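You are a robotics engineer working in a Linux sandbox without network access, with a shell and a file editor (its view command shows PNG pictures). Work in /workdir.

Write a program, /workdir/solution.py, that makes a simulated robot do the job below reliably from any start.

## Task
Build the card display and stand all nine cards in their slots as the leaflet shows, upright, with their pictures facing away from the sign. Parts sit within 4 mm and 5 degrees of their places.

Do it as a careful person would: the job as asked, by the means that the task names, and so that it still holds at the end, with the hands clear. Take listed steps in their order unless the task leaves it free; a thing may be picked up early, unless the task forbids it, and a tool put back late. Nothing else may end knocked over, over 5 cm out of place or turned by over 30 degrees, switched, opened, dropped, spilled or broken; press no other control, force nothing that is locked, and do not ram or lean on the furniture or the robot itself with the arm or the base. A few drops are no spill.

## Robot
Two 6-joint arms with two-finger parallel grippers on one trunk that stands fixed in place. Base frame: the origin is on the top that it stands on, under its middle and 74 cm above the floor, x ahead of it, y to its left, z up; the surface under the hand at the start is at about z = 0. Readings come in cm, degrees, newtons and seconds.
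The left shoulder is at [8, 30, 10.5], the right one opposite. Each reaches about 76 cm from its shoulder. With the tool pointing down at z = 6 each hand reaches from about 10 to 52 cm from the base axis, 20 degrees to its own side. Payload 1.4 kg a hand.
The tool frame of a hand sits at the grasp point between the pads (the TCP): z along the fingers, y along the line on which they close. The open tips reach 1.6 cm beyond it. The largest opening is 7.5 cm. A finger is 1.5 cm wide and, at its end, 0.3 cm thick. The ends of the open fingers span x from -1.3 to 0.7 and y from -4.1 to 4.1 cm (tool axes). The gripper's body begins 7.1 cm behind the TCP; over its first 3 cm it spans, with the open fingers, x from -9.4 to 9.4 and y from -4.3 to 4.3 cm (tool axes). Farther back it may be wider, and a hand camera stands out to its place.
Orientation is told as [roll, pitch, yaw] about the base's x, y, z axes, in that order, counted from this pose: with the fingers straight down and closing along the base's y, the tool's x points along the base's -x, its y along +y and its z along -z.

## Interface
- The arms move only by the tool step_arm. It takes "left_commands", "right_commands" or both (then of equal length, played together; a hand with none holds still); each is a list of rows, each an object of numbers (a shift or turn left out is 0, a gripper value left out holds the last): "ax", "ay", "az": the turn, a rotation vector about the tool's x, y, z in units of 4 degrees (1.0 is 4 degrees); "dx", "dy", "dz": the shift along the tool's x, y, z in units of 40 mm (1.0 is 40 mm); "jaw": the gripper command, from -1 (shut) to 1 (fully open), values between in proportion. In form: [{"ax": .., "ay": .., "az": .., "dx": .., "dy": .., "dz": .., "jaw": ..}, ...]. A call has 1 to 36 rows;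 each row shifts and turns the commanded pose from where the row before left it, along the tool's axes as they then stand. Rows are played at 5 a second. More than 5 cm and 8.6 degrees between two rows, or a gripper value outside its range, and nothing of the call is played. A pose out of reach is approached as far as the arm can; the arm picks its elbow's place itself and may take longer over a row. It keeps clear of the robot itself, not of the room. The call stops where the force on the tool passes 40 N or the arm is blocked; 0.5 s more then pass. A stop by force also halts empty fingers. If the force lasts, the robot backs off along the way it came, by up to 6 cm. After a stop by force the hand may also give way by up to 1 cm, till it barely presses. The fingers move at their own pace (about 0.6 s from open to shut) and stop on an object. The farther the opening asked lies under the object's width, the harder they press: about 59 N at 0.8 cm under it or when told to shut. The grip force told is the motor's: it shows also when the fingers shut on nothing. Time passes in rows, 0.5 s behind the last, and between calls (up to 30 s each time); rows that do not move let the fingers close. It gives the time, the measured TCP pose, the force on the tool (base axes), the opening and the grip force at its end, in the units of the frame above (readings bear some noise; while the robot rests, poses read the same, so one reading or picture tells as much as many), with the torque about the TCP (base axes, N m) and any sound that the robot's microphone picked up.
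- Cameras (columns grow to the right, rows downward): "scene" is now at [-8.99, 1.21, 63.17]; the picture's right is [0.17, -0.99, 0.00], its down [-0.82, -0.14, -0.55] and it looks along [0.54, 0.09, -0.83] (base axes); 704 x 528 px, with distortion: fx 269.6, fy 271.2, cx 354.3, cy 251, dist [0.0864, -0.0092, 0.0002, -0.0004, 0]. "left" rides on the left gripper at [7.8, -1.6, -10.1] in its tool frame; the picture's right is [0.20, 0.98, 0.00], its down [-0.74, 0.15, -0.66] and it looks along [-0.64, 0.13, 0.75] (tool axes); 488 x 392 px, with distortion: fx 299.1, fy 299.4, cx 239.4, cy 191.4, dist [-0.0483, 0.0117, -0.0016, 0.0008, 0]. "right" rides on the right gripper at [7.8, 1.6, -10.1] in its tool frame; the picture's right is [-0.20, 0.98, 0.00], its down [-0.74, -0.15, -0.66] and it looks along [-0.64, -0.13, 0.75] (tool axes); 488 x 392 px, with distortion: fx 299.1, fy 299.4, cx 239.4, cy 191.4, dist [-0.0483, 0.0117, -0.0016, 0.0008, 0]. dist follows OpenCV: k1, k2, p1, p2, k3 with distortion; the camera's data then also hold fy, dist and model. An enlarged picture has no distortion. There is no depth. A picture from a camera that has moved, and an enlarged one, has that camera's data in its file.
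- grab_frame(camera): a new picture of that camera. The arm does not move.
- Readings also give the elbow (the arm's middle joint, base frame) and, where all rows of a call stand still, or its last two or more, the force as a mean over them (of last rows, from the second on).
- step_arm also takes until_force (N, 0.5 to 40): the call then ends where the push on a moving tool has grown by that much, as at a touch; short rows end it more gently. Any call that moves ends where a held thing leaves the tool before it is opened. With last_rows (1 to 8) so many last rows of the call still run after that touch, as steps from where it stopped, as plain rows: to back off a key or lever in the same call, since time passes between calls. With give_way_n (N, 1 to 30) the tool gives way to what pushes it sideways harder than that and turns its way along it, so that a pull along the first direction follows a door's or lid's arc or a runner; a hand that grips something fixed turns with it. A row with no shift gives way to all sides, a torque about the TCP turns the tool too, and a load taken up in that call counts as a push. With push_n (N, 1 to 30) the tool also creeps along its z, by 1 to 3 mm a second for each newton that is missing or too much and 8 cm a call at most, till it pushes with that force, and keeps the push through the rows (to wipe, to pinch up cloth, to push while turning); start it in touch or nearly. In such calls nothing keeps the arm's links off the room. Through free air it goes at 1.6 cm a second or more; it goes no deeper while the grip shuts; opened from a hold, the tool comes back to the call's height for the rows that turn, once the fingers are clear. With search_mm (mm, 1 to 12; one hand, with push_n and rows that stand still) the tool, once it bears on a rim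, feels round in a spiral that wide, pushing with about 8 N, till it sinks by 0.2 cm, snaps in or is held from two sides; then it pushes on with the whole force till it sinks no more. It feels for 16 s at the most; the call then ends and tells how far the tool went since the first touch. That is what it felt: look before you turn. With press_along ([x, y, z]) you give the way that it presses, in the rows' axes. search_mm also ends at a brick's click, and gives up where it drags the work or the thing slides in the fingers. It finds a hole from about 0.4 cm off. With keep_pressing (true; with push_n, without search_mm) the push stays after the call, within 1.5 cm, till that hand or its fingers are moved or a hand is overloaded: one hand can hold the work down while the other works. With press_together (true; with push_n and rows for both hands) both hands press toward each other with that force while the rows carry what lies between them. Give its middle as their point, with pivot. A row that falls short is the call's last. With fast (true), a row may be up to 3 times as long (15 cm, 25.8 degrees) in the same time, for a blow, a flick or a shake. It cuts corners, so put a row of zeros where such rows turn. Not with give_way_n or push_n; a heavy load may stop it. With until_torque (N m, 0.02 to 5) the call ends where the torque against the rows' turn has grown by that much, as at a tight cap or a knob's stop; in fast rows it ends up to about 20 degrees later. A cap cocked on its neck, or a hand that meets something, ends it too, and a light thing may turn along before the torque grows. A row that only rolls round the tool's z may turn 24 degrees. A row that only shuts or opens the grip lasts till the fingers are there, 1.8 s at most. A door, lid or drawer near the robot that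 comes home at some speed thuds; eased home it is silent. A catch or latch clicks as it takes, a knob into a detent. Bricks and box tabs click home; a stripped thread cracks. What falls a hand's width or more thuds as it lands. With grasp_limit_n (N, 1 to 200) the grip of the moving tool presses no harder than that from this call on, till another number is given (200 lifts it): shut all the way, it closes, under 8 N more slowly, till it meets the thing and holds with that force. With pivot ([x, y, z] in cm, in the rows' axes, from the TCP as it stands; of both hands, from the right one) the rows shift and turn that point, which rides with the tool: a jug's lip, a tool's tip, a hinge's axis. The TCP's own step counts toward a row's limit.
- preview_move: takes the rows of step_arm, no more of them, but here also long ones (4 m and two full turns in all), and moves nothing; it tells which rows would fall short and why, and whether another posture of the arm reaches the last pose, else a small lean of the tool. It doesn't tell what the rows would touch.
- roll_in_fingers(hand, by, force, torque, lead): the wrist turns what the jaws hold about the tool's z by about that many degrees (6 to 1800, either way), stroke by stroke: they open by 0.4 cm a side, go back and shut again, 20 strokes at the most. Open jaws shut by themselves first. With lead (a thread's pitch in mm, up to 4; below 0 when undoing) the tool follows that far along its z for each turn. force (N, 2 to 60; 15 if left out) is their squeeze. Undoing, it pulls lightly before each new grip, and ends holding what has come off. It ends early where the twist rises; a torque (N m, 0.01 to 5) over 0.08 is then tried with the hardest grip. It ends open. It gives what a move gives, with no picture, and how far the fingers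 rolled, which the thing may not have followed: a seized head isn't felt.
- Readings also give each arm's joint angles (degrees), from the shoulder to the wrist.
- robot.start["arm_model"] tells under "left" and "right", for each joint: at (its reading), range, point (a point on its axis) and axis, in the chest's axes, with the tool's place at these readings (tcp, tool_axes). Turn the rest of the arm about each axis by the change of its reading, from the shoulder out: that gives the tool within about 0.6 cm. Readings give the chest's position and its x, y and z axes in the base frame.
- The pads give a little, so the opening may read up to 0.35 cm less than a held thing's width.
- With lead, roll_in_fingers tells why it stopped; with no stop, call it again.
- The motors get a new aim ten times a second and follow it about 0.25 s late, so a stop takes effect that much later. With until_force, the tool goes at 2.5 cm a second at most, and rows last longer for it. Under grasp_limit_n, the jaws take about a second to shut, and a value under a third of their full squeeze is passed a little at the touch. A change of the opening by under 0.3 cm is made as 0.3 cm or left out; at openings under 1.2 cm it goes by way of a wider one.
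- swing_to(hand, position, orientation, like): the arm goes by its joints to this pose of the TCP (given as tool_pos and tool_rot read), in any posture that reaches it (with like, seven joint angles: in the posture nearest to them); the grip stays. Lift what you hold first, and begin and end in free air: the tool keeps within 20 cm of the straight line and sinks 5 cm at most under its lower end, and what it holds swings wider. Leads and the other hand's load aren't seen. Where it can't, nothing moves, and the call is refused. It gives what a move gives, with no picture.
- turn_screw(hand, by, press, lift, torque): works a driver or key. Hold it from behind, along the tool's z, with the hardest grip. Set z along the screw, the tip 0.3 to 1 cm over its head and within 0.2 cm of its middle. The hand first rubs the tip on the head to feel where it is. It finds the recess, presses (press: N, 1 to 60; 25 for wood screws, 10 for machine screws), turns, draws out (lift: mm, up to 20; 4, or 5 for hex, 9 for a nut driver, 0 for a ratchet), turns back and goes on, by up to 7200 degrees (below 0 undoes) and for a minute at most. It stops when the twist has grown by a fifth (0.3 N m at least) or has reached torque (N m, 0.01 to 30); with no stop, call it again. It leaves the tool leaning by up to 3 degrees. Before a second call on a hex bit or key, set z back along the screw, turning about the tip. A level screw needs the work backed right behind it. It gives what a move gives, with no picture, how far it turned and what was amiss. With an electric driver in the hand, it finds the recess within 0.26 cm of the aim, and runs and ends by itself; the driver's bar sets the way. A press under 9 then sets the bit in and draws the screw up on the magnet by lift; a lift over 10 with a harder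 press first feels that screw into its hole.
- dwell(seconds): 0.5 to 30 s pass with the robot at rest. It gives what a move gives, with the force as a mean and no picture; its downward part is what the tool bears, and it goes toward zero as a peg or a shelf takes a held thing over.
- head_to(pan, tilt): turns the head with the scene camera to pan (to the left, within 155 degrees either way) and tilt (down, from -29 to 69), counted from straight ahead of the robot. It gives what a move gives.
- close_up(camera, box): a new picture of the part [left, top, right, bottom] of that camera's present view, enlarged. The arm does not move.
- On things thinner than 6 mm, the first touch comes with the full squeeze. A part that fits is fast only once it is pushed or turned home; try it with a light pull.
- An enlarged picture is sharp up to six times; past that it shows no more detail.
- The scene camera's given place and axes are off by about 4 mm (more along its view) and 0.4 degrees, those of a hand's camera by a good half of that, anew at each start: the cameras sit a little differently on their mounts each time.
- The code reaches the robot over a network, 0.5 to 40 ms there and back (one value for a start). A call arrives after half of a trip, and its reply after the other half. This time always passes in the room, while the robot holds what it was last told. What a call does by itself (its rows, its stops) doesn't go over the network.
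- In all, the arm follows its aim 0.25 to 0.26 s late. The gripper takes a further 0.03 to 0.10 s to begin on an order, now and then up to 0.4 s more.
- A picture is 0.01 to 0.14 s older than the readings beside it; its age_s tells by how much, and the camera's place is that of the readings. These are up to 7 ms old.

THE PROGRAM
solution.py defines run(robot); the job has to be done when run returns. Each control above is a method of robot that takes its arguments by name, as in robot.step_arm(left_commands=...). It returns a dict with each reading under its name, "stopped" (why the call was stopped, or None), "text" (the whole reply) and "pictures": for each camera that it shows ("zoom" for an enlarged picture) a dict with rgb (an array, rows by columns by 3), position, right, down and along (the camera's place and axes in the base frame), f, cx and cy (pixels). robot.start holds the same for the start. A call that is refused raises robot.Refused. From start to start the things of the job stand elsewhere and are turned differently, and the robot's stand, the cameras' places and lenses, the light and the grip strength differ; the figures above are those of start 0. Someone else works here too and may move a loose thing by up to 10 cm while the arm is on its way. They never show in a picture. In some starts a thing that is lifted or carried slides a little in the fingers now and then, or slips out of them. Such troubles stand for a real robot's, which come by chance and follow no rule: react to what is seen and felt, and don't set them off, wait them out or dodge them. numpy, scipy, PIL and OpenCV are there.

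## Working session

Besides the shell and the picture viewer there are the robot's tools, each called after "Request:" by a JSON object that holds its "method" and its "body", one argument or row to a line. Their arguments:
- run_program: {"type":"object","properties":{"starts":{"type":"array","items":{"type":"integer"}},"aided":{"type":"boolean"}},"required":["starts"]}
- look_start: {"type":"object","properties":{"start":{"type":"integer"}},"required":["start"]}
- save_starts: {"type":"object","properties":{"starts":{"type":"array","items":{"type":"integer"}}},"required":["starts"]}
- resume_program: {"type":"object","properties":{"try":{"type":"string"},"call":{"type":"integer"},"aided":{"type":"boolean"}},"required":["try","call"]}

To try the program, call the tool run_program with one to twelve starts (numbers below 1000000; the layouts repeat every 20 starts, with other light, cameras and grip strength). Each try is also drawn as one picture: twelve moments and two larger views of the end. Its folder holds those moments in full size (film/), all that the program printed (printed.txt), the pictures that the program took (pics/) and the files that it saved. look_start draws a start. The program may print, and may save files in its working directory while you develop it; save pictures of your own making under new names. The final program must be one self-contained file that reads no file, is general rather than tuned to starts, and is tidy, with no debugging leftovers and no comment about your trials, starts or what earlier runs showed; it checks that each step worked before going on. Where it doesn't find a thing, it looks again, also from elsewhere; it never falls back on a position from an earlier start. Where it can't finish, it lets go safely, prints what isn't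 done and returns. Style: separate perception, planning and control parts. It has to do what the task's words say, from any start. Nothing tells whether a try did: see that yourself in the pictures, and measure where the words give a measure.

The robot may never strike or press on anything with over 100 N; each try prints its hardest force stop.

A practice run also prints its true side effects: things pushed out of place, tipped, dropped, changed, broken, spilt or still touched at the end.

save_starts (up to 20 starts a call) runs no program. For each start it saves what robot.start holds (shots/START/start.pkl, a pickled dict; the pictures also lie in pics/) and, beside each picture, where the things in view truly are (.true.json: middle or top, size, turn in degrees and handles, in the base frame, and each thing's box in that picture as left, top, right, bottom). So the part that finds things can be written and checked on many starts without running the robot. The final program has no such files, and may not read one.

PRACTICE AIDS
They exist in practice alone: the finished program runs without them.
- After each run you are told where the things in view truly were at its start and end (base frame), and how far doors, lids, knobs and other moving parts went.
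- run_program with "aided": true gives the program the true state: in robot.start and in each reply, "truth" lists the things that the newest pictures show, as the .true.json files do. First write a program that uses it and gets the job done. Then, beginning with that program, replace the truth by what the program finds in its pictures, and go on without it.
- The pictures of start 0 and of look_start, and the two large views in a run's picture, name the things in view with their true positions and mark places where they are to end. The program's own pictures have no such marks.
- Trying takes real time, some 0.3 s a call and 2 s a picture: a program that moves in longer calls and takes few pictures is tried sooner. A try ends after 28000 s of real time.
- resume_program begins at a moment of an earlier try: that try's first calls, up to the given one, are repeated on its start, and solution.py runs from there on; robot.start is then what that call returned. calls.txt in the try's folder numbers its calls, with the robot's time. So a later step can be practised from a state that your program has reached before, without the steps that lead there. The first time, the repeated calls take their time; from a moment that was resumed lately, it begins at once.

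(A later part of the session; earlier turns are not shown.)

```bash
cd /workdir; cat src/75_hands.py src/80_job.py
```

```text
IN_HAND = np.array([0.7 * DEG, 2.0 * DEG, 0.7 * DEG, 0.25, 0.04, 0.25])      # doubts about a held part, in the tool's axes
SLIDING = np.array([0, 3.5 * DEG, 0, 0.4, 0, 0.4])                           # how it may slide between the pads
GRIP_LEEWAY = np.array([1.5 * DEG, 2 * DEG, 1.5 * DEG, 0.25, 0.15, 0.25])
WALL_LEEWAY = np.array([2 * DEG, 2 * DEG, 1.5 * DEG, 0.4, 0.08, 0.2])
SEATED = spread(1.0, 0.4, 0.06, 0.25)                                         # doubts about a part in its place
PUSH_DOWN = np.r_[0, 0, 0, -Z]
GIVE = 25.0         # a pressing arm bends by a cm for so many newtons without its readings showing it


def around(point, size):
    return point + size * np.array(list(itertools.product((-1, 1), repeat=3)))


def grips_something(arm, width):
    """Whether the shut fingers are as far apart as a thing of this width leaves them."""
    return max(width - 0.45, 0.07) < arm.opening < width + 0.25


def held_grip(arm, width):
    return Grips(inverse(arm.held().local)[None], np.array([width]), np.zeros(1))


class Hands:
    """Taking, handing over and putting in; each is checked, and raises Trouble if it did not work."""

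    def __init__(self, bench):
        self.bench, self.world, self.driver = bench, bench.world, bench.driver

    def line_to(self, arm, tool, step=0.5):
        """Postures on the straight line from where the tool is to this pose."""
        goal = arm.solve(tool)
        start = arm.true_tool(arm.joints)
        shares = np.linspace(0, 1, 2 + int(np.linalg.norm(tool[:3, 3] - start[:3, 3]) / step))[1:, None]
        postures = arm.solve(pose(start[:3, 3] + shares * (tool - start)[:3, 3], shares * turn_of(tool @ inverse(start)))
                             @ shifted(start, -start[:3, 3]))
        if not arm.slack(postures).min() > 0:
            raise Trouble(f"the {arm.hand} arm cannot reach")
        return np.vstack([postures, goal])

    def approach(self, arm, thing, grip, way_out, opening, leeway, pause=0.0):
        """Bring the open fingers round a thing: look from a little way off, then go in straight."""
        bench, planned = self.bench, thing.pose() @ grip
        way = straight_way(Room(self.world, arm, other_arm=False), planned, way_out, 4, 9, opening)
        bench.make_way(arm, way, opening)
        bench.go(arm, way[-1], opening)
        bench.matches.pop(thing, None)
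        bench.look(arm)
        if bench.matches.get(thing, 1) < SEEN and thing.parent is not bench.other(arm).tool:
            raise Astray(thing)
        observers = [each for each in [bench.other(arm)] if not each.held()]
        bench.measure(lambda: self.world.errors(thing, arm.tool, planned, 0.6 * leeway), self.world.family(thing),
                      [around(planned[:3, 3], 5)], observers, 2)
        tool = thing.pose() @ grip
        say('  approach',arm.hand,thing.name,'way',len(way),'moved',(inverse(planned)@tool)[:3,3],'match',bench.matches.get(thing))  # dbg
        if np.linalg.norm((tool - planned)[:3, 3]) > 2.0:
            raise Trouble(f"the {thing.name} has moved")
        self.driver.glide(arm, self.line_to(arm, shifted(tool, (len(way) - 1) * 0.45 * way_out), 1.0))
        self.driver.glide(arm, self.line_to(arm, shifted(tool, pause * way_out), 0.6))
        if np.linalg.norm(arm.tool.pose()[:3, 3] - tool[:3, 3] - pause * way_out) > 1.0:
            self.withdraw(arm, way_out)
            raise Trouble(f"something is in the way at the {thing.name}")
        self.driver.settle(arm, shifted(tool, pause * way_out), shifted(tool, pause * way_out), leeway, 6)
        return tool

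    def withdraw(self, arm, way_out, least=4.0, most=8.0):
        room = Room(self.world, arm)
        way = straight_way(room, arm.true_tool(arm.joints), way_out, least, most, arm.opening, arm.load())
        self.driver.glide(arm, way)

    def close(self, arm, width):
        self.driver.set_fingers(arm, 0.0, grasp_limit_n=200)
        say('  closed',arm.opening,'of',width)  # dbg
        return grips_something(arm, width)

    def relax(self, arm):
        """Stop pressing, so that nothing springs when the fingers open."""
        self.driver.play(arm, [arm.joints + self.driver.lead(arm, arm.joints)] * 2)

    def grasp(self, part, leg, tool, way_out):
        """Close the fingers on a part. The pads bring it into their plane; within that it stays as it was."""
        arm = leg.arm
        tool = self.approach(arm, part, inverse(part.pose()) @ tool, way_out, finger_opening(leg.width), GRIP_LEEWAY)
        off = inverse(arm.tool.pose()) @ tool
        if not self.close(arm, leg.width):
            self.driver.set_fingers(arm, finger_opening(leg.width))
            self.withdraw(arm, way_out)
            raise Astray(part)
        self.world.attach(part, arm.tool, pose(off[:3, 3] * (1, 0, 1), turn_of(off) * Y) @ inverse(leg.grip), np.zeros(6))
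        self.world.loosen(part, IN_HAND, inverse(part.local))
        part.width = leg.width

    def inspect(self, arm, least_looseness=1.0):
        """See how the held part sits in the fingers."""
        part, bench = arm.held(), self.bench
        for looseness in (least_looseness, 2.5):
            self.world.loosen(part, looseness * SLIDING, inverse(part.local))
            bench.matches.pop(part, None)
            before = part.local  # dbg
            bench.look(arm)
            say('  in hand',part.name,bench.matches.get(part),(part.local@inverse(before))[:3,3],turn_of(part.local@inverse(before))/DEG)  # dbg
            if bench.matches.get(part, 1) > SEEN:
                return
        raise Astray(part)

    def take(self, part, leg):
        arm, depth = leg.arm, part.depth
        station = Station(Room(self.world, arm, [part], other_arm=False), part.shape, part.pose(), depth,
                          Grips(leg.grip[None], np.array([leg.width]), np.zeros(1)))
        self.grasp(part, leg, station.tools[0], station.exits[0])
        self.withdraw(arm, Z, depth + MOUTH_GAP, depth + 5)
        self.inspect(arm)

    def hand_over(self, giver, leg):
        part, taker, bench = giver.held(), leg.arm, self.bench
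        width = part.width
        bench.go(giver, giver.solve(leg.meeting @ inverse(part.local)))
        self.inspect(giver)
        tool = part.pose() @ leg.grip
        self.grasp(part, leg, tool, -tool[:3, 2])
        self.driver.set_fingers(giver, finger_opening(width))
        self.withdraw(giver, -giver.tool.pose()[:3, 2], 5.0, 9.0)
        self.inspect(taker)
        bench.park(giver)

    def put_in(self, arm, place):
        """Line the held part up over its place, lower it in, press it home and let go."""
        part, bench = arm.held(), self.bench
        goal = aim_for(place, bench.base) @ place.lean
        station = Station(Room(self.world, arm, other_arm=False), part.shape, goal, place.depth, held_grip(arm, part.width))
        if not np.isfinite(station.merits[0]):
            raise Trouble(f"the {place.name} cannot be reached with this grip")
        self.world.relabel(part, inverse(station.tools[0] @ part.local) @ goal)
        over = place.depth + MOUTH_GAP
        way = straight_way(Room(self.world, arm, other_arm=False), self.tool_over(arm, place, over), Z, 0, 3,
                           part.width, arm.load())
        bench.make_way(arm, way)
        bench.go(arm, way[-1])
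        bench.matches.pop(bench.base, None)
        self.inspect(arm)
        if bench.matches.get(bench.base, 1) < SEEN:
            bench.confirm(bench.base)
        if not self.feel_in(arm, place):
            self.withdraw(arm, Z, place.depth + 1, place.depth + 4)
            raise Trouble(f"the {place.name} does not go in")
        self.let_go(arm, place, station.exits[0])

    def let_go(self, arm, place, way_out):
        """Leave the held part in its place. The grip is eased before it opens, so that the part gets no flick."""
        part, base = arm.held(), self.bench.base
        if part in self.bench.cards:
            against_wall = arm.solve(self.tool_over(arm, place, 0.0, -0.11 * Y))
            self.driver.glide(arm, line(arm.joints, against_wall, 4)[[1, 2, 3, 3]], 2.0 * PUSH_DOWN)
        self.driver.set_fingers(arm, 0.0, grasp_limit_n=2)
        say('  let go',*off_of(self,part,place))  # dbg
        place.part, part.depth = part, place.depth
        self.world.attach(part, base, inverse(base.pose()) @ aim_for(place, base) @ place.lean,
                          SEATED * ((2, 1, 1, 1, 1, 1) if part in self.bench.cards else 1))
        self.driver.set_fingers(arm, finger_opening(part.width), grasp_limit_n=200)
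        self.withdraw(arm, way_out)

    def reseat(self, part, leg, place, where):
        """Grip a part that sits badly in its place, as if it stood at this pose; press it home and let go."""
        arm = leg.arm
        station = Station(Room(self.world, arm, [part], other_arm=False), part.shape, where, place.depth,
                          Grips(leg.grip[None], np.array([leg.width]), np.zeros(1)))
        self.grasp(part, leg, station.tools[0], station.exits[0])
        self.world.relabel(part, inverse(station.tools[0] @ inverse(leg.grip)) @ where)
        if self.press_home(arm, place):
            return self.let_go(arm, place, station.exits[0])
        self.withdraw(arm, Z, place.depth + 1, place.depth + 4)

    def tool_over(self, arm, place, height, aside=np.zeros(3)):
        return aim_for(place, self.bench.base) @ flat_poses(aside, height) @ place.lean @ inverse(arm.held().local)

    def aside(self, arm, place, read):
        """The held part's x, y and yaw from its place when the tool's pose reads so."""
        return flat_row(inverse(aim_for(place, self.bench.base)) @ arm.true_tool(arm.posture(read)) @ arm.held().local)

    def heights(self, part, place):
        """How far each end of a part is above its seat."""
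        return transform(inverse(aim_for(place, self.bench.base)) @ part.pose(), place.ends)[:, 2]

    def measure_against(self, arm, place, tolerances, fresh=False):
        """Look until it is known to within these tolerances how the held part stands to its place."""
        part, bench = arm.held(), self.bench
        mouth = aim_for(place, bench.base) @ pose(place.depth * Z)
        supports = [support.part if support else bench.base for support in place.supports]

        def errors():
            return np.vstack([self.world.errors(part, bench.base, mouth, tolerances)[:3]]
                             + [self.world.errors(part, support, mouth @ pose(end), tolerances)[3:] / np.sqrt(2)
                                for end, support in zip(place.ends, supports)])

        ends = transform(mouth, place.ends)
        details = [np.vstack([around(end, 2.5) for end in ends] + [around(mouth[:3, 3] + 5 * Z, 2.5)])]
        details += [around(end, 3.0) for end in ends if np.linalg.norm(place.ends[0]) > 5]
        bench.measure(errors, [part] + self.world.family(bench.base), details, [bench.other(arm)], fresh=fresh)

    def feel_in(self, arm, place):
        """Set the part down on its mouth, here and there, until it goes in."""
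        over, misses, drift = place.depth + MOUTH_GAP, [], np.zeros(3)
        for attempt in range(12):
            self.driver.glide(arm, self.line_to(arm, self.tool_over(arm, place, over), 0.4))
            if attempt % 3 == 0:
                if attempt:
                    self.inspect(arm, 0.5)
                    self.world.loosen(self.bench.base, 0.1 * NUDGED)
                self.measure_against(arm, place, 0.3 * place.tolerances, fresh=attempt > 0)
            aim = next_aim([self.aside(arm, place, read)[:2] for read in misses], place.tolerances[3:5])
            mouth = aim_for(place, self.bench.base) @ pose(place.depth * Z)
            settled = self.driver.settle(arm, self.tool_over(arm, place, over, np.r_[aim, 0] - drift), mouth, 0.45 * place.tolerances)
            start = self.aside(arm, place, arm.read)
            say('  lined up',place.name,attempt,settled,'aim',aim,*off_of(self,arm.held(),place))  # dbg
            if not self.sink(arm, place, 4.0):
                drift += (self.aside(arm, place, arm.read) - start - drift) / min(attempt + 1.3, 2.5)
                misses.append(arm.read)
            elif self.press_home(arm, place):
                return True
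            self.relax(arm)
        return False

    def lower(self, arm, way, force):
        """Straight down by this much, and then press with this force."""
        tools = shifted(arm.true_tool(arm.joints), np.outer(np.linspace(0, way, 2 + int(way / 0.2))[1:], -Z))
        postures = arm.solve(tools)
        self.driver.glide(arm, np.vstack([postures, postures[-1:]]), force * PUSH_DOWN)

    def sink(self, arm, place, force):
        """Lower the part bit by bit while it follows, pressing with this force at most. Tells whether it has entered."""
        part, way, push = arm.held(), MOUTH_GAP + 0.15, 0.0
        for _ in range(14):
            before = self.heights(part, place).mean()
            self.lower(arm, way, push)
            height = self.heights(part, place).mean()
            say('   sink',push,*off_of(self,part,place),self.heights(part,place))  # dbg
            if before - height > 0.15 + push / GIVE:
                way, push = np.clip(height + 0.2, 0.3, 0.6), 0.0
            elif not push:
                way, push = 0.1, force
            else:
                break
        return self.heights(part, place).max() < place.depth - place.grab

    def press_home(self, arm, place):
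        """Press the part down, ever harder until a picture shows that it is home or that it has missed its place."""
        part = arm.held()
        for force in (0.0, 10.0, 18.0):
            if force:
                self.sink(arm, place, force)
            self.relax(arm)
            self.world.loosen(self.bench.base, 0.05 * NUDGED)
            self.inspect(arm, 0.3)
            self.measure_against(arm, place, np.array([1, 1, 1, 1, 1, 0.12]))
            heights = self.heights(part, place)
            say('   seen',*off_of(self,part,place),heights)  # dbg
            if heights.min() < 0.18 and heights.mean() < 0.27:
                return True
            if heights.max() > place.depth - 0.3:
                break
        return False

    def rake(self, arm, part, way, lies):
        """Swing a shelf closer with a fingertip in its card slot."""
        start = part.local
        tool = self.approach(arm, part, inverse(part.pose()) @ way[0], Z, 0.0, GRIP_LEEWAY, 0.4)
        self.lower(arm, 0.4, 3.0)
        self.driver.glide(arm, arm.solve(tool @ inverse(way[0]) @ way), 3.0 * PUSH_DOWN)
        self.withdraw(arm, Z, 2.5)
        guesses = inverse(part.parent.pose() if part.parent else np.eye(4)) @ lies
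        part.local = guesses[-1]
        self.bench.confirm(part, guesses[:-3:5], spread(0, 3.0, 0.8, 0))
        say('  raked',flat_row(start)/[1,1,DEG],flat_row(part.local)/[1,1,DEG],flat_row(guesses[-1])/[1,1,DEG])  # dbg

    def slide_base(self, arm, grip, way):
        """Pinch a wall of the base and drag it along the way, pressing as hard as its friction asks."""
        base, driver = self.bench.base, self.driver
        tool = self.approach(arm, base, grip, Z, WALL_OPENING, WALL_LEEWAY, WALL_DEPTH + 0.4)
        self.lower(arm, WALL_DEPTH + 0.4, 0.0)
        say('  wall',(inverse(tool)@arm.tool.pose())[:3,3])  # dbg
        if (arm.tool.pose() - tool)[2, 3] < 0.4 and self.close(arm, WALL_WIDTH):
            grip = inverse(base.pose()) @ arm.tool.pose()
            self.bench.make_way(arm, arm.solve(way @ grip), WALL_OPENING)
            driver.drag(arm, np.concatenate([way, way[-1:]]) @ grip, inverse(grip))
            self.relax(arm)
            self.relax(arm)
            base.local = flat_poses(flat_row(arm.tool.pose() @ inverse(grip)))
            self.world.doubt(base, spread(0.03, 3.0, 0.7, 0.03))
            for tray in self.bench.fixtures[1:3]:
                if footprint_gaps(way, base.shape, [tray]).min() < 2.0:
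                    self.world.loosen(tray, spread(0, 1.5, 0.5, 0))
        driver.set_fingers(arm, WALL_OPENING)
        self.withdraw(arm, Z)


MOST_SHIFT, MOST_TURN = 0.4, 5 * DEG      # how well a part has to sit
AWKWARD = -3.2        # the merit of a way below which a shelf is first raked closer


class Job:
    """The leaflet's steps."""

    def __init__(self, bench):
        self.bench, self.world, self.driver, self.hands = bench, bench.world, bench.driver, Hands(bench)
        self.planner = TransferPlanner(bench.world, bench.random)
        self.steps = leaflet_steps()
        self.places = [place for step in self.steps for place in step]

    def get_to_know(self):
        bench = self.bench
        base, white, green, _ = bench.fixtures
        bench.survey()
        bench.calibrate(bench.right, (base, green, base, white, base, green, base, base))
        bench.park(bench.right)
        bench.calibrate(bench.left, (base, base, white, base, green, white, base, base))
        bench.park(bench.left)

    def set_base(self):
        """Slide the base to where the right arm reaches all of its places."""
        bench = self.bench
        for _ in range(10):
            way, gain = base_way(self.world, bench.base, bench.right, bench.random)
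            say('base at',flat_row(way[0])/[1,1,DEG],'to',flat_row(way[-1])/[1,1,DEG],gain)  # dbg
            if gain < 1.2:
                return
            self.hands.slide_base(*wall_stroke(self.world, bench.base, way))
            for thing in bench.fixtures[:3]:
                if self.world.doubt_of(np.eye(len(self.world.covariance))[thing.unknowns][3:]) > 0.2:
                    bench.confirm(thing)

    def spare_parts(self, place):
        """The parts that may go in a place: the one in hand or on the base, or else the nearest."""
        used = [other.part for other in self.places]
        parts = [thing for thing in self.world.frames if thing.name == place.kind and thing not in used]
        parts.sort(key=lambda part: np.linalg.norm(part.pose()[:3, 3] - self.bench.right.chain.foot))
        begun = [part for part in parts if part.parent in self.world.tools() + [self.bench.base]]
        return begun[:1] or parts[:1 if place.kind == "shelf" else 2]

    def plan(self, place):
        """The merit of the best way to fill a place, the legs of that way, and the part to use."""
        goal = aim_for(place, self.bench.base) @ place.lean
        options = [(*self.planner.plan(part, goal, place.depth), part) for part in self.spare_parts(place)]
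        for m,l,p in options: say('plan',place.name,'%.2f'%m,[(l.arm.hand,l.grip[:3,3],l.grip[:3,2]) for l in l or []])  # dbg
        return max(options, key=lambda option: option[0])

    def fill(self, place):
        merit, legs, part = self.plan(place)
        for _ in range(3):
            if place.kind == "shelf" and merit < AWKWARD and part.parent is None:
                way, lies = rake_stroke(self.world, self.bench.right, part, self.bench.random)
                if way is not None:
                    self.hands.rake(self.bench.right, part, way, lies)
                    merit, legs, part = self.plan(place)
        if not legs:
            raise Trouble(f"there is no way to bring the {place.name}")
        leg = legs[0]
        try:
            if not leg.arm.held():
                self.hands.take(part, leg)
            for giver, leg in zip(legs, legs[1:]):
                self.hands.hand_over(giver.arm, leg)
            self.hands.put_in(leg.arm, place)
        except Trouble as trouble:
            if not isinstance(trouble, Astray):
                self.planner.failures.append((part, leg))
            raise

    def fault(self, place):
        """How far a part is from its place, as a share of what the task allows."""
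        middle = pose(place.part.shape.middle)
        off = inverse(self.bench.base.pose() @ place.local @ middle) @ place.part.pose() @ middle
        say('  sits',place.name,'%.2f'%self.bench.matches.get(place.part,0),off[:3,3],turn_of(off)/DEG)  # dbg
        return max(np.linalg.norm(off[:3, 3]) / MOST_SHIFT, np.arccos(min(off[2, 2], 1)) / MOST_TURN)

    def mend(self, place):
        """Seat a part anew. If that does not work, the place is open again."""
        part, far_off = place.part, self.fault(place) > 3
        place.part, goal = None, aim_for(place, self.bench.base) @ place.lean
        off = inverse(goal) @ part.pose()
        where = goal @ pose(off[:3, 3], turn_of(off) * (0.55, 1, 1))
        leg = None if far_off else self.planner.best_leg(part, where, place.depth)
        try:
            if leg:
                self.hands.reseat(part, leg, place, where)
        except Trouble as trouble:
            self.planner.failures.append((part, leg))
            self.recover(trouble)

    def complete(self, step):
        """Fill a step's places until a fresh look shows that its parts sit well. Tells whether any had to be mended."""
        for attempt in range(6):
            for place in sorted(step, key=lambda place: -place.local[0, 3]):
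                if not place.part:
                    self.persist(self.fill, place)
            self.persist(self.bench.examine, [place.part for place in step])
            faulty = [place for place in step if self.fault(place) > 0.9 + 0.03 * attempt]
            if not faulty or attempt == 5:
                return attempt > 0
            for place in faulty:
                self.mend(place)

    def recover(self, trouble):
        say('TROUBLE',type(trouble).__name__,trouble)  # dbg
        for arm in self.world.arms.values():
            self.driver.anchor(arm)
        if isinstance(trouble, Astray) and trouble.thing.parent not in self.world.tools():
            self.bench.confirm(trouble.thing)

    def persist(self, action, *arguments):
        """Do a step, and deal with what goes wrong, until it has worked."""
        for _ in range(5):
            try:
                return action(*arguments)
            except Trouble as trouble:
                self.recover(trouble)
        return action(*arguments)

    def do(self):
        bench = self.bench
        if not bench.base.known:
            self.get_to_know()
        if not any(place.part for place in self.places):
            self.persist(self.set_base)
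        for part in bench.shelves + [bench.sign]:
            if part.parent is bench.green_tray:
                self.world.detach(part)
        for step in self.steps:
            if not all(place.part for place in step):
                self.complete(step)
        for _ in range(3):
            if not any([self.complete(row) for row in self.steps[-3:]]):
                break

    def undone(self):
        return [place.name for place in self.places if not place.part or self.fault(place) > 1]


def run(robot):
    job = Job(Bench(robot))
    try:
        job.do()
    except Trouble as trouble:
        print(f"Giving up: {trouble}. Not done: {', '.join(job.undone())}.")
```

```bash
cd /workdir; cat src/00_head.py src/10_geometry.py src/20_kit.py
```

```text
"""Build the card display and stand the nine cards in it.

The program has these parts, in this order:
  geometry    rigid motions
  kit         the shapes of the parts, and the leaflet's plan
  kinematics  the arms and the room that they take
  perception  a filter that fits the shapes to the edges in the hand cameras' pictures,
              and so learns both where the parts are and how the arms' readings err
  planning    grasps, viewpoints and paths that keep clear of everything
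  control     joint moves that make up for the joints' friction
  task        the steps of the leaflet, each checked before the next

Lengths are in cm. Joint angles are in degrees, other angles in radians.
"""
import itertools

import cv2
import numpy as np
from scipy import ndimage
from scipy.spatial import ConvexHull
from scipy.spatial.transform import Rotation


# ======================================================================================
# Geometry
# ======================================================================================

DEG = np.pi / 180
X, Y, Z = np.eye(3)


def unit(v):
    return v / np.maximum(np.linalg.norm(v, axis=-1, keepdims=True), 1e-12)


def pose(position=(0, 0, 0), turn=(0, 0, 0)):
    """The 4x4 pose with this position and rotation vector; either may be a stack."""
    position, turn = np.broadcast_arrays(np.asarray(position, float), np.asarray(turn, float))
    result = np.zeros(position.shape[:-1] + (4, 4))
    rotations = Rotation.from_rotvec(turn.reshape(-1, 3).copy()).as_matrix()
    result[..., :3, :3] = rotations.reshape(turn.shape + (3,))
    result[..., :3, 3] = position
    result[..., 3, 3] = 1
    return result


def from_axes(x, y, z, position):
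    columns = np.stack(np.broadcast_arrays(x, y, z, position), -1)
    result = np.zeros(columns.shape[:-2] + (4, 4))
    result[..., :3, :] = columns
    result[..., 3, 3] = 1
    return result


def inverse(p):
    return np.linalg.inv(p)


def transform(p, points):
    """Points (n, 3) moved by a pose or by each of a stack of poses."""
    return points @ np.swapaxes(p[..., :3, :3], -1, -2) + p[..., None, :3, 3]


def turn_of(p):
    return Rotation.from_matrix(p[..., :3, :3]).as_rotvec()


def size_of(p):
    """How far a motion shifts and how far it turns."""
    return np.linalg.norm(p[..., :3, 3], axis=-1), np.linalg.norm(turn_of(p), axis=-1)


def yaw_of(p):
    return np.arctan2(p[1, 0], p[0, 0])


def shifted(p, shift):
    """The pose moved along the world's axes."""
    return pose(shift) @ p


def adjoint(p):
    """Takes a twist (turn, shift) from the frame of p to the frame that p is given in."""
    result = np.zeros((6, 6))
    result[:3, :3] = result[3:, 3:] = p[:3, :3]
    result[3:, :3] = np.cross(p[:3, 3], p[:3, :3].T).T
    return result


def line(a, b, count):
    return np.linspace(np.asarray(a, float), np.asarray(b, float), count)


# ======================================================================================
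# The kit
# ======================================================================================
# Every part's frame is at the middle of its underside, x across the display, y towards its
# back, z up. Pictures and lettering face -y.

COLOURS = {"wood": (215, 175, 120), "cream": (205, 198, 180), "sign": (165, 45, 45), "mat": (70, 110, 70),
           "tray": (200, 195, 185), "paper": (205, 198, 185), "ink": (125, 60, 55),
           "red": (150, 30, 35), "blue": (50, 75, 140), "yellow": (190, 155, 45),
           "green": (35, 100, 55), "pink": (205, 130, 140), "purple": (80, 45, 110), "orange": (200, 100, 30),
           "teal": (30, 110, 110), "black": (30, 28, 28)}
PAINTS = list(COLOURS)


def frame_points(half):
    """Points along the edges of a box."""
    grid = np.array(list(itertools.product(*(np.linspace(-h, h, 2 + int(h / 0.9)) for h in half))))
    return grid[np.isclose(np.abs(grid), half).sum(1) >= 2]


class Shape:
    """Boxes that hide and obstruct, edges to fit to pictures, coloured spots to search for, and grips."""

    def __init__(self, paint, symmetry=1, weight=0.0, middle=(0, 0, 0)):
        self.paint, self.weight, self.middle = paint, weight, np.array(middle, float)
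        self.grips, self.widths, self.long_axis = np.zeros((0, 4, 4)), np.zeros(0), X
        self.turns = pose(turn=np.outer(np.arange(symmetry) * 2 * np.pi / symmetry, Z))
        self.boxes, self.halves, self.edges, self.tubes, self.spots = [], [], [], [], []

    def block(self, low, high, frame=np.eye(4)):
        self.boxes.append(frame @ pose(np.add(low, high) / 2))
        self.halves.append(np.subtract(high, low) / 2)

    def holds(self, points, closing, thickness):
        """Tool poses that pinch the part at these points, leaning every way in its plane."""
        leans = np.arange(0, 360, 6)[:, None] * DEG
        first = Z if abs(closing[2]) < 0.5 else Y
        z = np.sin(leans) * np.cross(closing, first) - np.cos(leans) * first
        flips = (1, -1) if len(self.turns) <= 2 else (1,)
        grips = np.concatenate([from_axes(np.cross(flip * closing, z), flip * closing, z, point)
                                for point in np.array(points, float) for flip in flips])
        self.grips = np.concatenate([self.grips, grips])
        self.widths = np.r_[self.widths, np.full(len(grips), thickness)]

    def edge(self, a, b, face, other_face, paint=None, hole=False, weight=1.0):
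        self.edges.append(np.r_[a, b, face, other_face, PAINTS.index(paint or self.paint), hole, weight])

    def prism(self, outline, depth, paint=None):
        """The edges of an outline, anticlockwise about depth, that is drawn out along depth."""
        outline, depth = np.array(outline, float), np.array(depth, float)
        along = unit(np.roll(outline, -1, 0) - outline)
        axis = unit(depth)
        faces = np.cross(along, axis)
        for k, (a, b) in enumerate(zip(outline, np.roll(outline, -1, 0))):
            for offset, cap in ((0, -axis), (depth, axis)):
                self.edge(a + offset, b + offset, cap, faces[k], paint)
            if np.cross(along[k - 1], along[k]) @ axis > 0.05:
                self.edge(a, a + depth, faces[k - 1], faces[k], paint)

    def cuboid(self, low, high, paint=None):
        (x0, y0, z0), (x1, y1, z1) = low, high
        self.block(low, high)
        self.prism([(x0, y0, z0), (x1, y0, z0), (x1, y1, z0), (x0, y1, z0)], (0, 0, z1 - z0), paint)

    def dish(self, low, high, rim):
        (x0, y0), (x1, y1) = low, high
        self.block((x0, y0, 0), (x1, y1, TRAY_FLOOR))
        for a, b in (((x0, y0), (x0 + 0.4, y1)), ((x1 - 0.4, y0), (x1, y1)),
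                     ((x0, y0), (x1, y0 + 0.4)), ((x0, y1 - 0.4), (x1, y1))):
            self.block((*a, 0), (*b, rim))

    def hole(self, x, y, z, length, width):
        corners = np.array([(-1, -1), (1, -1), (1, 1), (-1, 1)]) * (length / 2, width / 2) + (x, y)
        for a, b in zip(corners, np.roll(corners, -1, 0)):
            self.edge((*a, z), (*b, z), Z, np.cross(Z, unit(np.r_[b - a, 0])), hole=True)

    def drawing(self, outline, face, paint):
        """An outline on a face, with this paint on its left as it is seen."""
        for a, b in zip(outline, np.roll(outline, -1, 0)):
            self.edge(0.96 * a + 0.04 * b, 0.04 * a + 0.96 * b, face, np.cross(unit(b - a), face), paint, hole=2)

    def cylinder(self, x, y, bottom, top, radius, rim=True):
        self.block((x - radius * 0.85, y - radius * 0.85, bottom), (x + radius * 0.85, y + radius * 0.85, top))
        self.tubes.append((x, y, bottom, top, radius, radius))
        if rim:
            self.ring(x, y, top, radius, Z)

    def ring(self, x, y, z, radius, face, hole=False):
        angles = np.linspace(0, 2 * np.pi, 13)
        spokes = np.c_[np.cos(angles), np.sin(angles), 0 * angles] * radius * 1.03
        for a, b in zip(spokes, spokes[1:]):
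            self.edge(a + (x, y, z), b + (x, y, z), face, unit(a + b) * (-1 if hole else 1), hole=hole, weight=0.7)

    def patch(self, a, b, count, paint=None, weight=1.0):
        """Spots that have this paint or, with a weight below zero, any other."""
        self.spots += [np.r_[p, PAINTS.index(paint or self.paint), weight] for p in line(a, b, count)]

    def surround(self, x, y, z, weight):
        corners = [(-x, -y, z), (x, -y, z), (x, y, z), (-x, y, z), (-x, -y, z)]
        for a, b in zip(corners, corners[1:]):
            self.patch(a, b, 6, weight=-weight)

    def done(self):
        self.boxes, self.halves = np.array(self.boxes), np.array(self.halves)
        self.skin = np.concatenate([transform(box, frame_points(half)) for box, half in zip(self.boxes, self.halves)])
        self.skin = self.skin[np.unique(np.floor(self.skin / 1.3), axis=0, return_index=True)[1]]
        self.edges = np.array(self.edges).reshape(-1, 15)
        self.spots = np.array(self.spots).reshape(-1, 5)
        return self


BASE_TOP, SLOT_FLOOR, SLOT_X, SLOT_Y = 2.0, 0.6, 12.0, -1.72
SOCKET_X, SOCKET_Y, SOCKET_TOP, SOCKET_FLOOR = 8.5, 7.6, 5.0, 2.2
STEP_RUN, STEP_TOPS, TAB_HEIGHT, TAB_TIP = 4.5, (3.4, 6.4, 9.4), 1.4, 0.6
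SHELF_HEIGHT, CARD_PITCH, CARD_DEPTH = 1.6, 7.3, 1.2
POST_LENGTH, POST_TIP, SIGN_DEPTH = 20.0, 1.0, 2.5
CARD_WIDTH, CARD_THICKNESS, CARD_HEIGHT = 6.4, 0.24, 8.5
TRAY_FLOOR = 0.5


def base_shape():
    shape = Shape("wood")
    shape.cuboid((-14, -10, 0), (14, 10, BASE_TOP))
    for side in (-1, 1):
        shape.hole(side * SLOT_X, SLOT_Y, BASE_TOP, 0.96, 13.56)
        shape.cylinder(side * SOCKET_X, SOCKET_Y, BASE_TOP, SOCKET_TOP, 1.2)
        shape.ring(side * SOCKET_X, SOCKET_Y, SOCKET_TOP, 0.78, Z, hole=True)
    for y in (-9, -3, 3, 9):
        shape.patch((-13, y, BASE_TOP), (13, y, BASE_TOP), 8)
    shape.surround(16.5, 12.5, BASE_TOP, 0.8)
    return shape.done()


def side_shape():
    shape = Shape("wood", 1, 0.55, (0, 1.4, 3.9))
    outline = [(6.55, 0), (6.75, 0.2), (6.75, STEP_TOPS[2])]
    for step in (2, 1, 0):
        y, z = (step - 1) * STEP_RUN, STEP_TOPS[step]
        shape.block((-0.45, y - STEP_RUN / 2, 0), (0.45, y + STEP_RUN / 2, z))
        shape.block((-0.45, y - 0.7, z), (0.45, y + 0.7, z + TAB_HEIGHT))
        shape.block((-0.25, y - 0.45, z + TAB_HEIGHT), (0.25, y + 0.45, z + TAB_HEIGHT + TAB_TIP))
        outline += [(y + 0.7, z), (y + 0.7, z + TAB_HEIGHT), (y - 0.7, z + TAB_HEIGHT), (y - 0.7, z),
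                    (y - STEP_RUN / 2, z), (y - STEP_RUN / 2, STEP_TOPS[step - 1] if step else 0.2)]
        shape.patch((0, y - 1.5, z), (0, y + 1.5, z), 3)
    shape.prism([(-0.45, y, z) for y, z in outline + [(-6.55, 0)]], (0.9, 0, 0))
    lengths = np.array([edge[3:6] - edge[:3] for edge in shape.edges])
    under_tip = np.array([np.isclose(edge[2], np.add(STEP_TOPS, TAB_HEIGHT)).any() for edge in shape.edges])
    for edge, faint in zip(shape.edges, under_tip & (lengths[:, 2] == 0)):
        edge[14] = 0.0 if faint else 1.0
    shape.holds([(0, y, z) for y, z in ((-5.5, 2.6), (-3.5, 2.6), (-1, 5.3), (1, 5.3), (3.5, 5), (5.5, 5), (3.5, 8.3),
                                        (5.5, 8.3), (0, 1.2), (5.5, 1.2))], X, 0.9)
    return shape.done()


def shelf_shape():
    shape = Shape("cream", 2, 0.9, (0, 0, 0.8))
    shape.cuboid((-13.5, -1.8, 0), (13.5, 1.8, SHELF_HEIGHT))
    for x in (-SLOT_X, SLOT_X):
        shape.hole(x, 0, SHELF_HEIGHT, 1.05, 1.55)
    for x in (-CARD_PITCH, 0, CARD_PITCH):
        shape.hole(x, 0, SHELF_HEIGHT, 6.6, 0.55)
    for y in (-1.2, 1.2):
        shape.patch((-13, y, SHELF_HEIGHT), (13, y, SHELF_HEIGHT), 12)
    shape.holds(list(itertools.product((-12.5, -10, -7, -3.5, 0), [0], (0.8, 1.5, 1.95, 2.25))), Y, 3.6)
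    return shape.done()


def post_shape():
    shape = Shape("wood", 24, 0.14, (0, 0, 10))
    shape.cylinder(0, 0, 0, POST_LENGTH - POST_TIP, 0.6, rim=False)
    shape.block((-0.4, -0.4, POST_LENGTH - POST_TIP), (0.4, 0.4, POST_LENGTH))
    shape.tubes.append((0, 0, POST_LENGTH - POST_TIP, POST_LENGTH, 0.6, 0.3))
    shape.ring(0, 0, POST_LENGTH, 0.3, Z)
    shape.ring(0, 0, 0.03, 0.56, -Z)
    shape.patch((0, 0, 4), (0, 0, 19), 8)
    shape.holds([(0, 0, z) for z in (3, 6, 9, 12, 15, 17.5)], Y, 1.2)
    return shape.done()


def sign_shape():
    shape = Shape("sign", 1, 1.2, (0, 0, 2.25))
    shape.cuboid((-10.5, -1.1, 0), (10.5, 1.1, 4.5))
    for y in (-0.6, 0.6):
        shape.patch((-10, y, 4.5), (10, y, 4.5), 12)
    shape.holds(list(itertools.product((-9, -6, -3, 0, 3, 6, 9), [0], (2.2, 3.7))), Y, 2.2)
    return shape.done()


def card_shape(paint):
    shape = Shape(paint, 1, 0.09, (0, 0, CARD_HEIGHT / 2))
    x, y = CARD_WIDTH / 2, CARD_THICKNESS / 2
    shape.cuboid((-x, -y, 0), (x, y, CARD_HEIGHT))
    shape.drawing(np.array([(-2.32, -y, 2.6), (-2.32, -y, 7.6), (2.32, -y, 7.6), (2.32, -y, 2.6)]), -Y, paint)
    shape.patch((-2.8, 0, 8.1), (2.8, 0, 8.1), 5)
    for side in (-2.8, 2.8):
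        shape.patch((side, 0, 5), (side, 0, 7), 2)
    shape.holds(list(itertools.product((-2.4, -1.2, 0, 1.2, 2.4), [0], (7.3, 8.3)))
                + list(itertools.product((-2.4, 2.4), [0], (1, 3.5, 5.7))), Y, CARD_THICKNESS)
    return shape.done()


# Where the white tray's holders are.
CARD_HOLDERS = [(0, y) for y in (-5.4, 0, 5.4, 10.8)] + [(-8.82, y) for y in (-8.1, -2.7, 2.7, 8.1, 13.5)]
PACKED_CARDS = ["pink", "red", "teal", "yellow", "green", "purple", "blue", "orange", "black"]
SIDE_HOLDERS = [(6.6, -3.5), (10.6, -3.5)]
POST_HOLDERS = [(6.14, 14.3), (10.36, 9.71)]
CARD_HOLDER_FLOOR, HOLDER_TOP, POST_HOLDER_TOP = 0.7, 1.85, 3.25

# Where the parts lie on the green tray.
SHELF_PLACES, SIGN_PLACE = (-6.6, 0, 6.6), -12.6

# The leaflet: the rows from the front, each from the left as seen from the front.
LEAFLET = [["red", "blue", "yellow"], ["green", "pink", "purple"], ["orange", "teal", "black"]]


def white_tray_shape():
    shape = Shape("tray")
    shape.dish((-13.4, -12.8), (13.6, 18.1), 1.5)
    for x, y in CARD_HOLDERS:
        shape.cuboid((x - 3.7, y - 0.78, TRAY_FLOOR), (x + 3.7, y + 0.78, HOLDER_TOP), "wood")
    for x, y in SIDE_HOLDERS:
        shape.block((x - 1.1, y - 5.0, TRAY_FLOOR), (x + 1.1, y + 5.0, HOLDER_TOP))
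    for x, y in POST_HOLDERS:
        shape.block((x - 1.1, y - 1.1, TRAY_FLOOR), (x + 1.1, y + 1.1, POST_HOLDER_TOP))
    return shape.done()


def green_tray_shape():
    shape = Shape("mat")
    shape.dish((-15.4, -16.1), (15.4, 10.6), 1.2)
    for y in (-15, -9.9, -3.3, 3.3, 9.4):
        shape.patch((-14, y, TRAY_FLOOR), (14, y, TRAY_FLOOR), 8)
    return shape.done()


def leaflet_shape():
    """The leaflet is only in the way; it is known by the red signs and wooden bases drawn on it."""
    shape = Shape("paper")
    lean = pose(turn=-30 * DEG * X)
    shape.block((-21, 0, 0), (21, 0.1, 29.7), lean)
    shape.block((-21, 1, 0), (21, 20, 0.2))
    shape.block((-6, 10, 0), (6, 17, 14))
    shape.prism(transform(lean, np.array([(-21, 0, 0), (-21, 0, 29.7), (21, 0, 29.7), (21, 0, 0)])), 0.1 * lean[:3, 1])
    for paint, x, z, half in (("ink", -14.4, 9.1, 2.2), ("ink", 5.7, 10.15, 2.2), ("ink", 15.2, 8.7, 3.0),
                              ("wood", -15.3, 18.4, 3.0), ("wood", 5, 3.7, 2.5), ("wood", 15.2, 3.5, 3.5)):
        for rise, weight in ((0, 1.0), (3.0 if z > 5 else -2.6, -0.8)):
            shape.patch(*transform(lean, np.array([(x - half, 0, z + rise), (x + half, 0, z + rise)])), 4, paint, weight)
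    for paint, outline in (("ink", [(-17.1, 8.75), (-11.8, 8.35), (-11.7, 9.55), (-17.0, 9.95)]),
                           ("ink", [(2.85, 9.75), (8.5, 9.3), (8.6, 10.65), (2.9, 11.1)]),
                           ("wood", [(10.65, 3.2), (19.7, 3.2), (19.7, 9.45), (10.65, 9.45)])):
        shape.drawing(transform(lean, np.array([(x, 0, z) for x, z in outline])), -lean[:3, 1], paint)
    return shape.done()


# How far a part may be off, in degrees about and cm along its axes, and still find its way in.
LEEWAY = {"side": (2.0, 2.0, 1.6, 0.2, 0.2, 0.35), "shelf": (3.0, 1.4, 1.2, 0.25, 0.25, 0.35),
          "post": (1.8, 1.8, 90, 0.2, 0.2, 0.35), "sign": (2.5, 1.6, 1.6, 0.25, 0.25, 0.35),
          "card": (3.0, 3.0, 2.5, 0.1, 0.14, 0.35)}


CARD_LEAN = 2.6 * DEG       # a card that is balanced in its slot topples against a wall, so it is leant on the front one


class Place:
    """Where a part belongs on the base, how deep it goes in, and at which points it meets which other places' parts."""

    def __init__(self, name, kind, position, depth, ends, supports=(None, None)):
        self.name, self.kind, self.local, self.depth = name, kind, pose(position), depth
        self.tolerances = np.multiply(LEEWAY[kind.split()[-1]], [DEG, DEG, DEG, 1, 1, 1])
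        self.ends, self.supports = np.array([np.negative(ends), ends], float), supports
        self.lean = pose(turn=CARD_LEAN * X * kind.endswith("card"))
        self.part = None
        self.grab = {"shelf": 0.9, "sign": 0.9}.get(kind, 0.4)      # a part that has sunk this far has found its way


def leaflet_steps():
    """The places of the leaflet's steps, in its order."""
    sides = [Place(f"{name} side", "side", (sign * SLOT_X, SLOT_Y, SLOT_FLOOR), BASE_TOP - SLOT_FLOOR, 6.5 * Y)
             for name, sign in (("left", -1), ("right", 1))]
    shelves = [Place(f"{name} shelf", "shelf", (0, SLOT_Y + (row - 1) * STEP_RUN, SLOT_FLOOR + STEP_TOPS[row]),
                     TAB_HEIGHT + TAB_TIP, SLOT_X * X, sides) for row, name in enumerate(("front", "middle", "back"))]
    posts = [Place(f"{name} post", "post", (sign * SOCKET_X, SOCKET_Y, SOCKET_FLOOR), SOCKET_TOP - SOCKET_FLOOR, 0 * X)
             for name, sign in (("left", -1), ("right", 1))]
    header = [Place("sign", "sign", (0, SOCKET_Y, SOCKET_FLOOR + POST_LENGTH - SIGN_DEPTH), SIGN_DEPTH, SOCKET_X * X, posts)]
    rows = [[Place(f"{paint} card", f"{paint} card", shelf.local[:3, 3] + ((column - 1) * CARD_PITCH, 0, SHELF_HEIGHT - CARD_DEPTH),
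                   CARD_DEPTH, CARD_WIDTH / 2 * X, (shelf, shelf)) for column, paint in enumerate(paints)]
            for shelf, paints in zip(shelves, LEAFLET)]
    return [sides] + [[shelf] for shelf in shelves] + [posts, header] + rows
```

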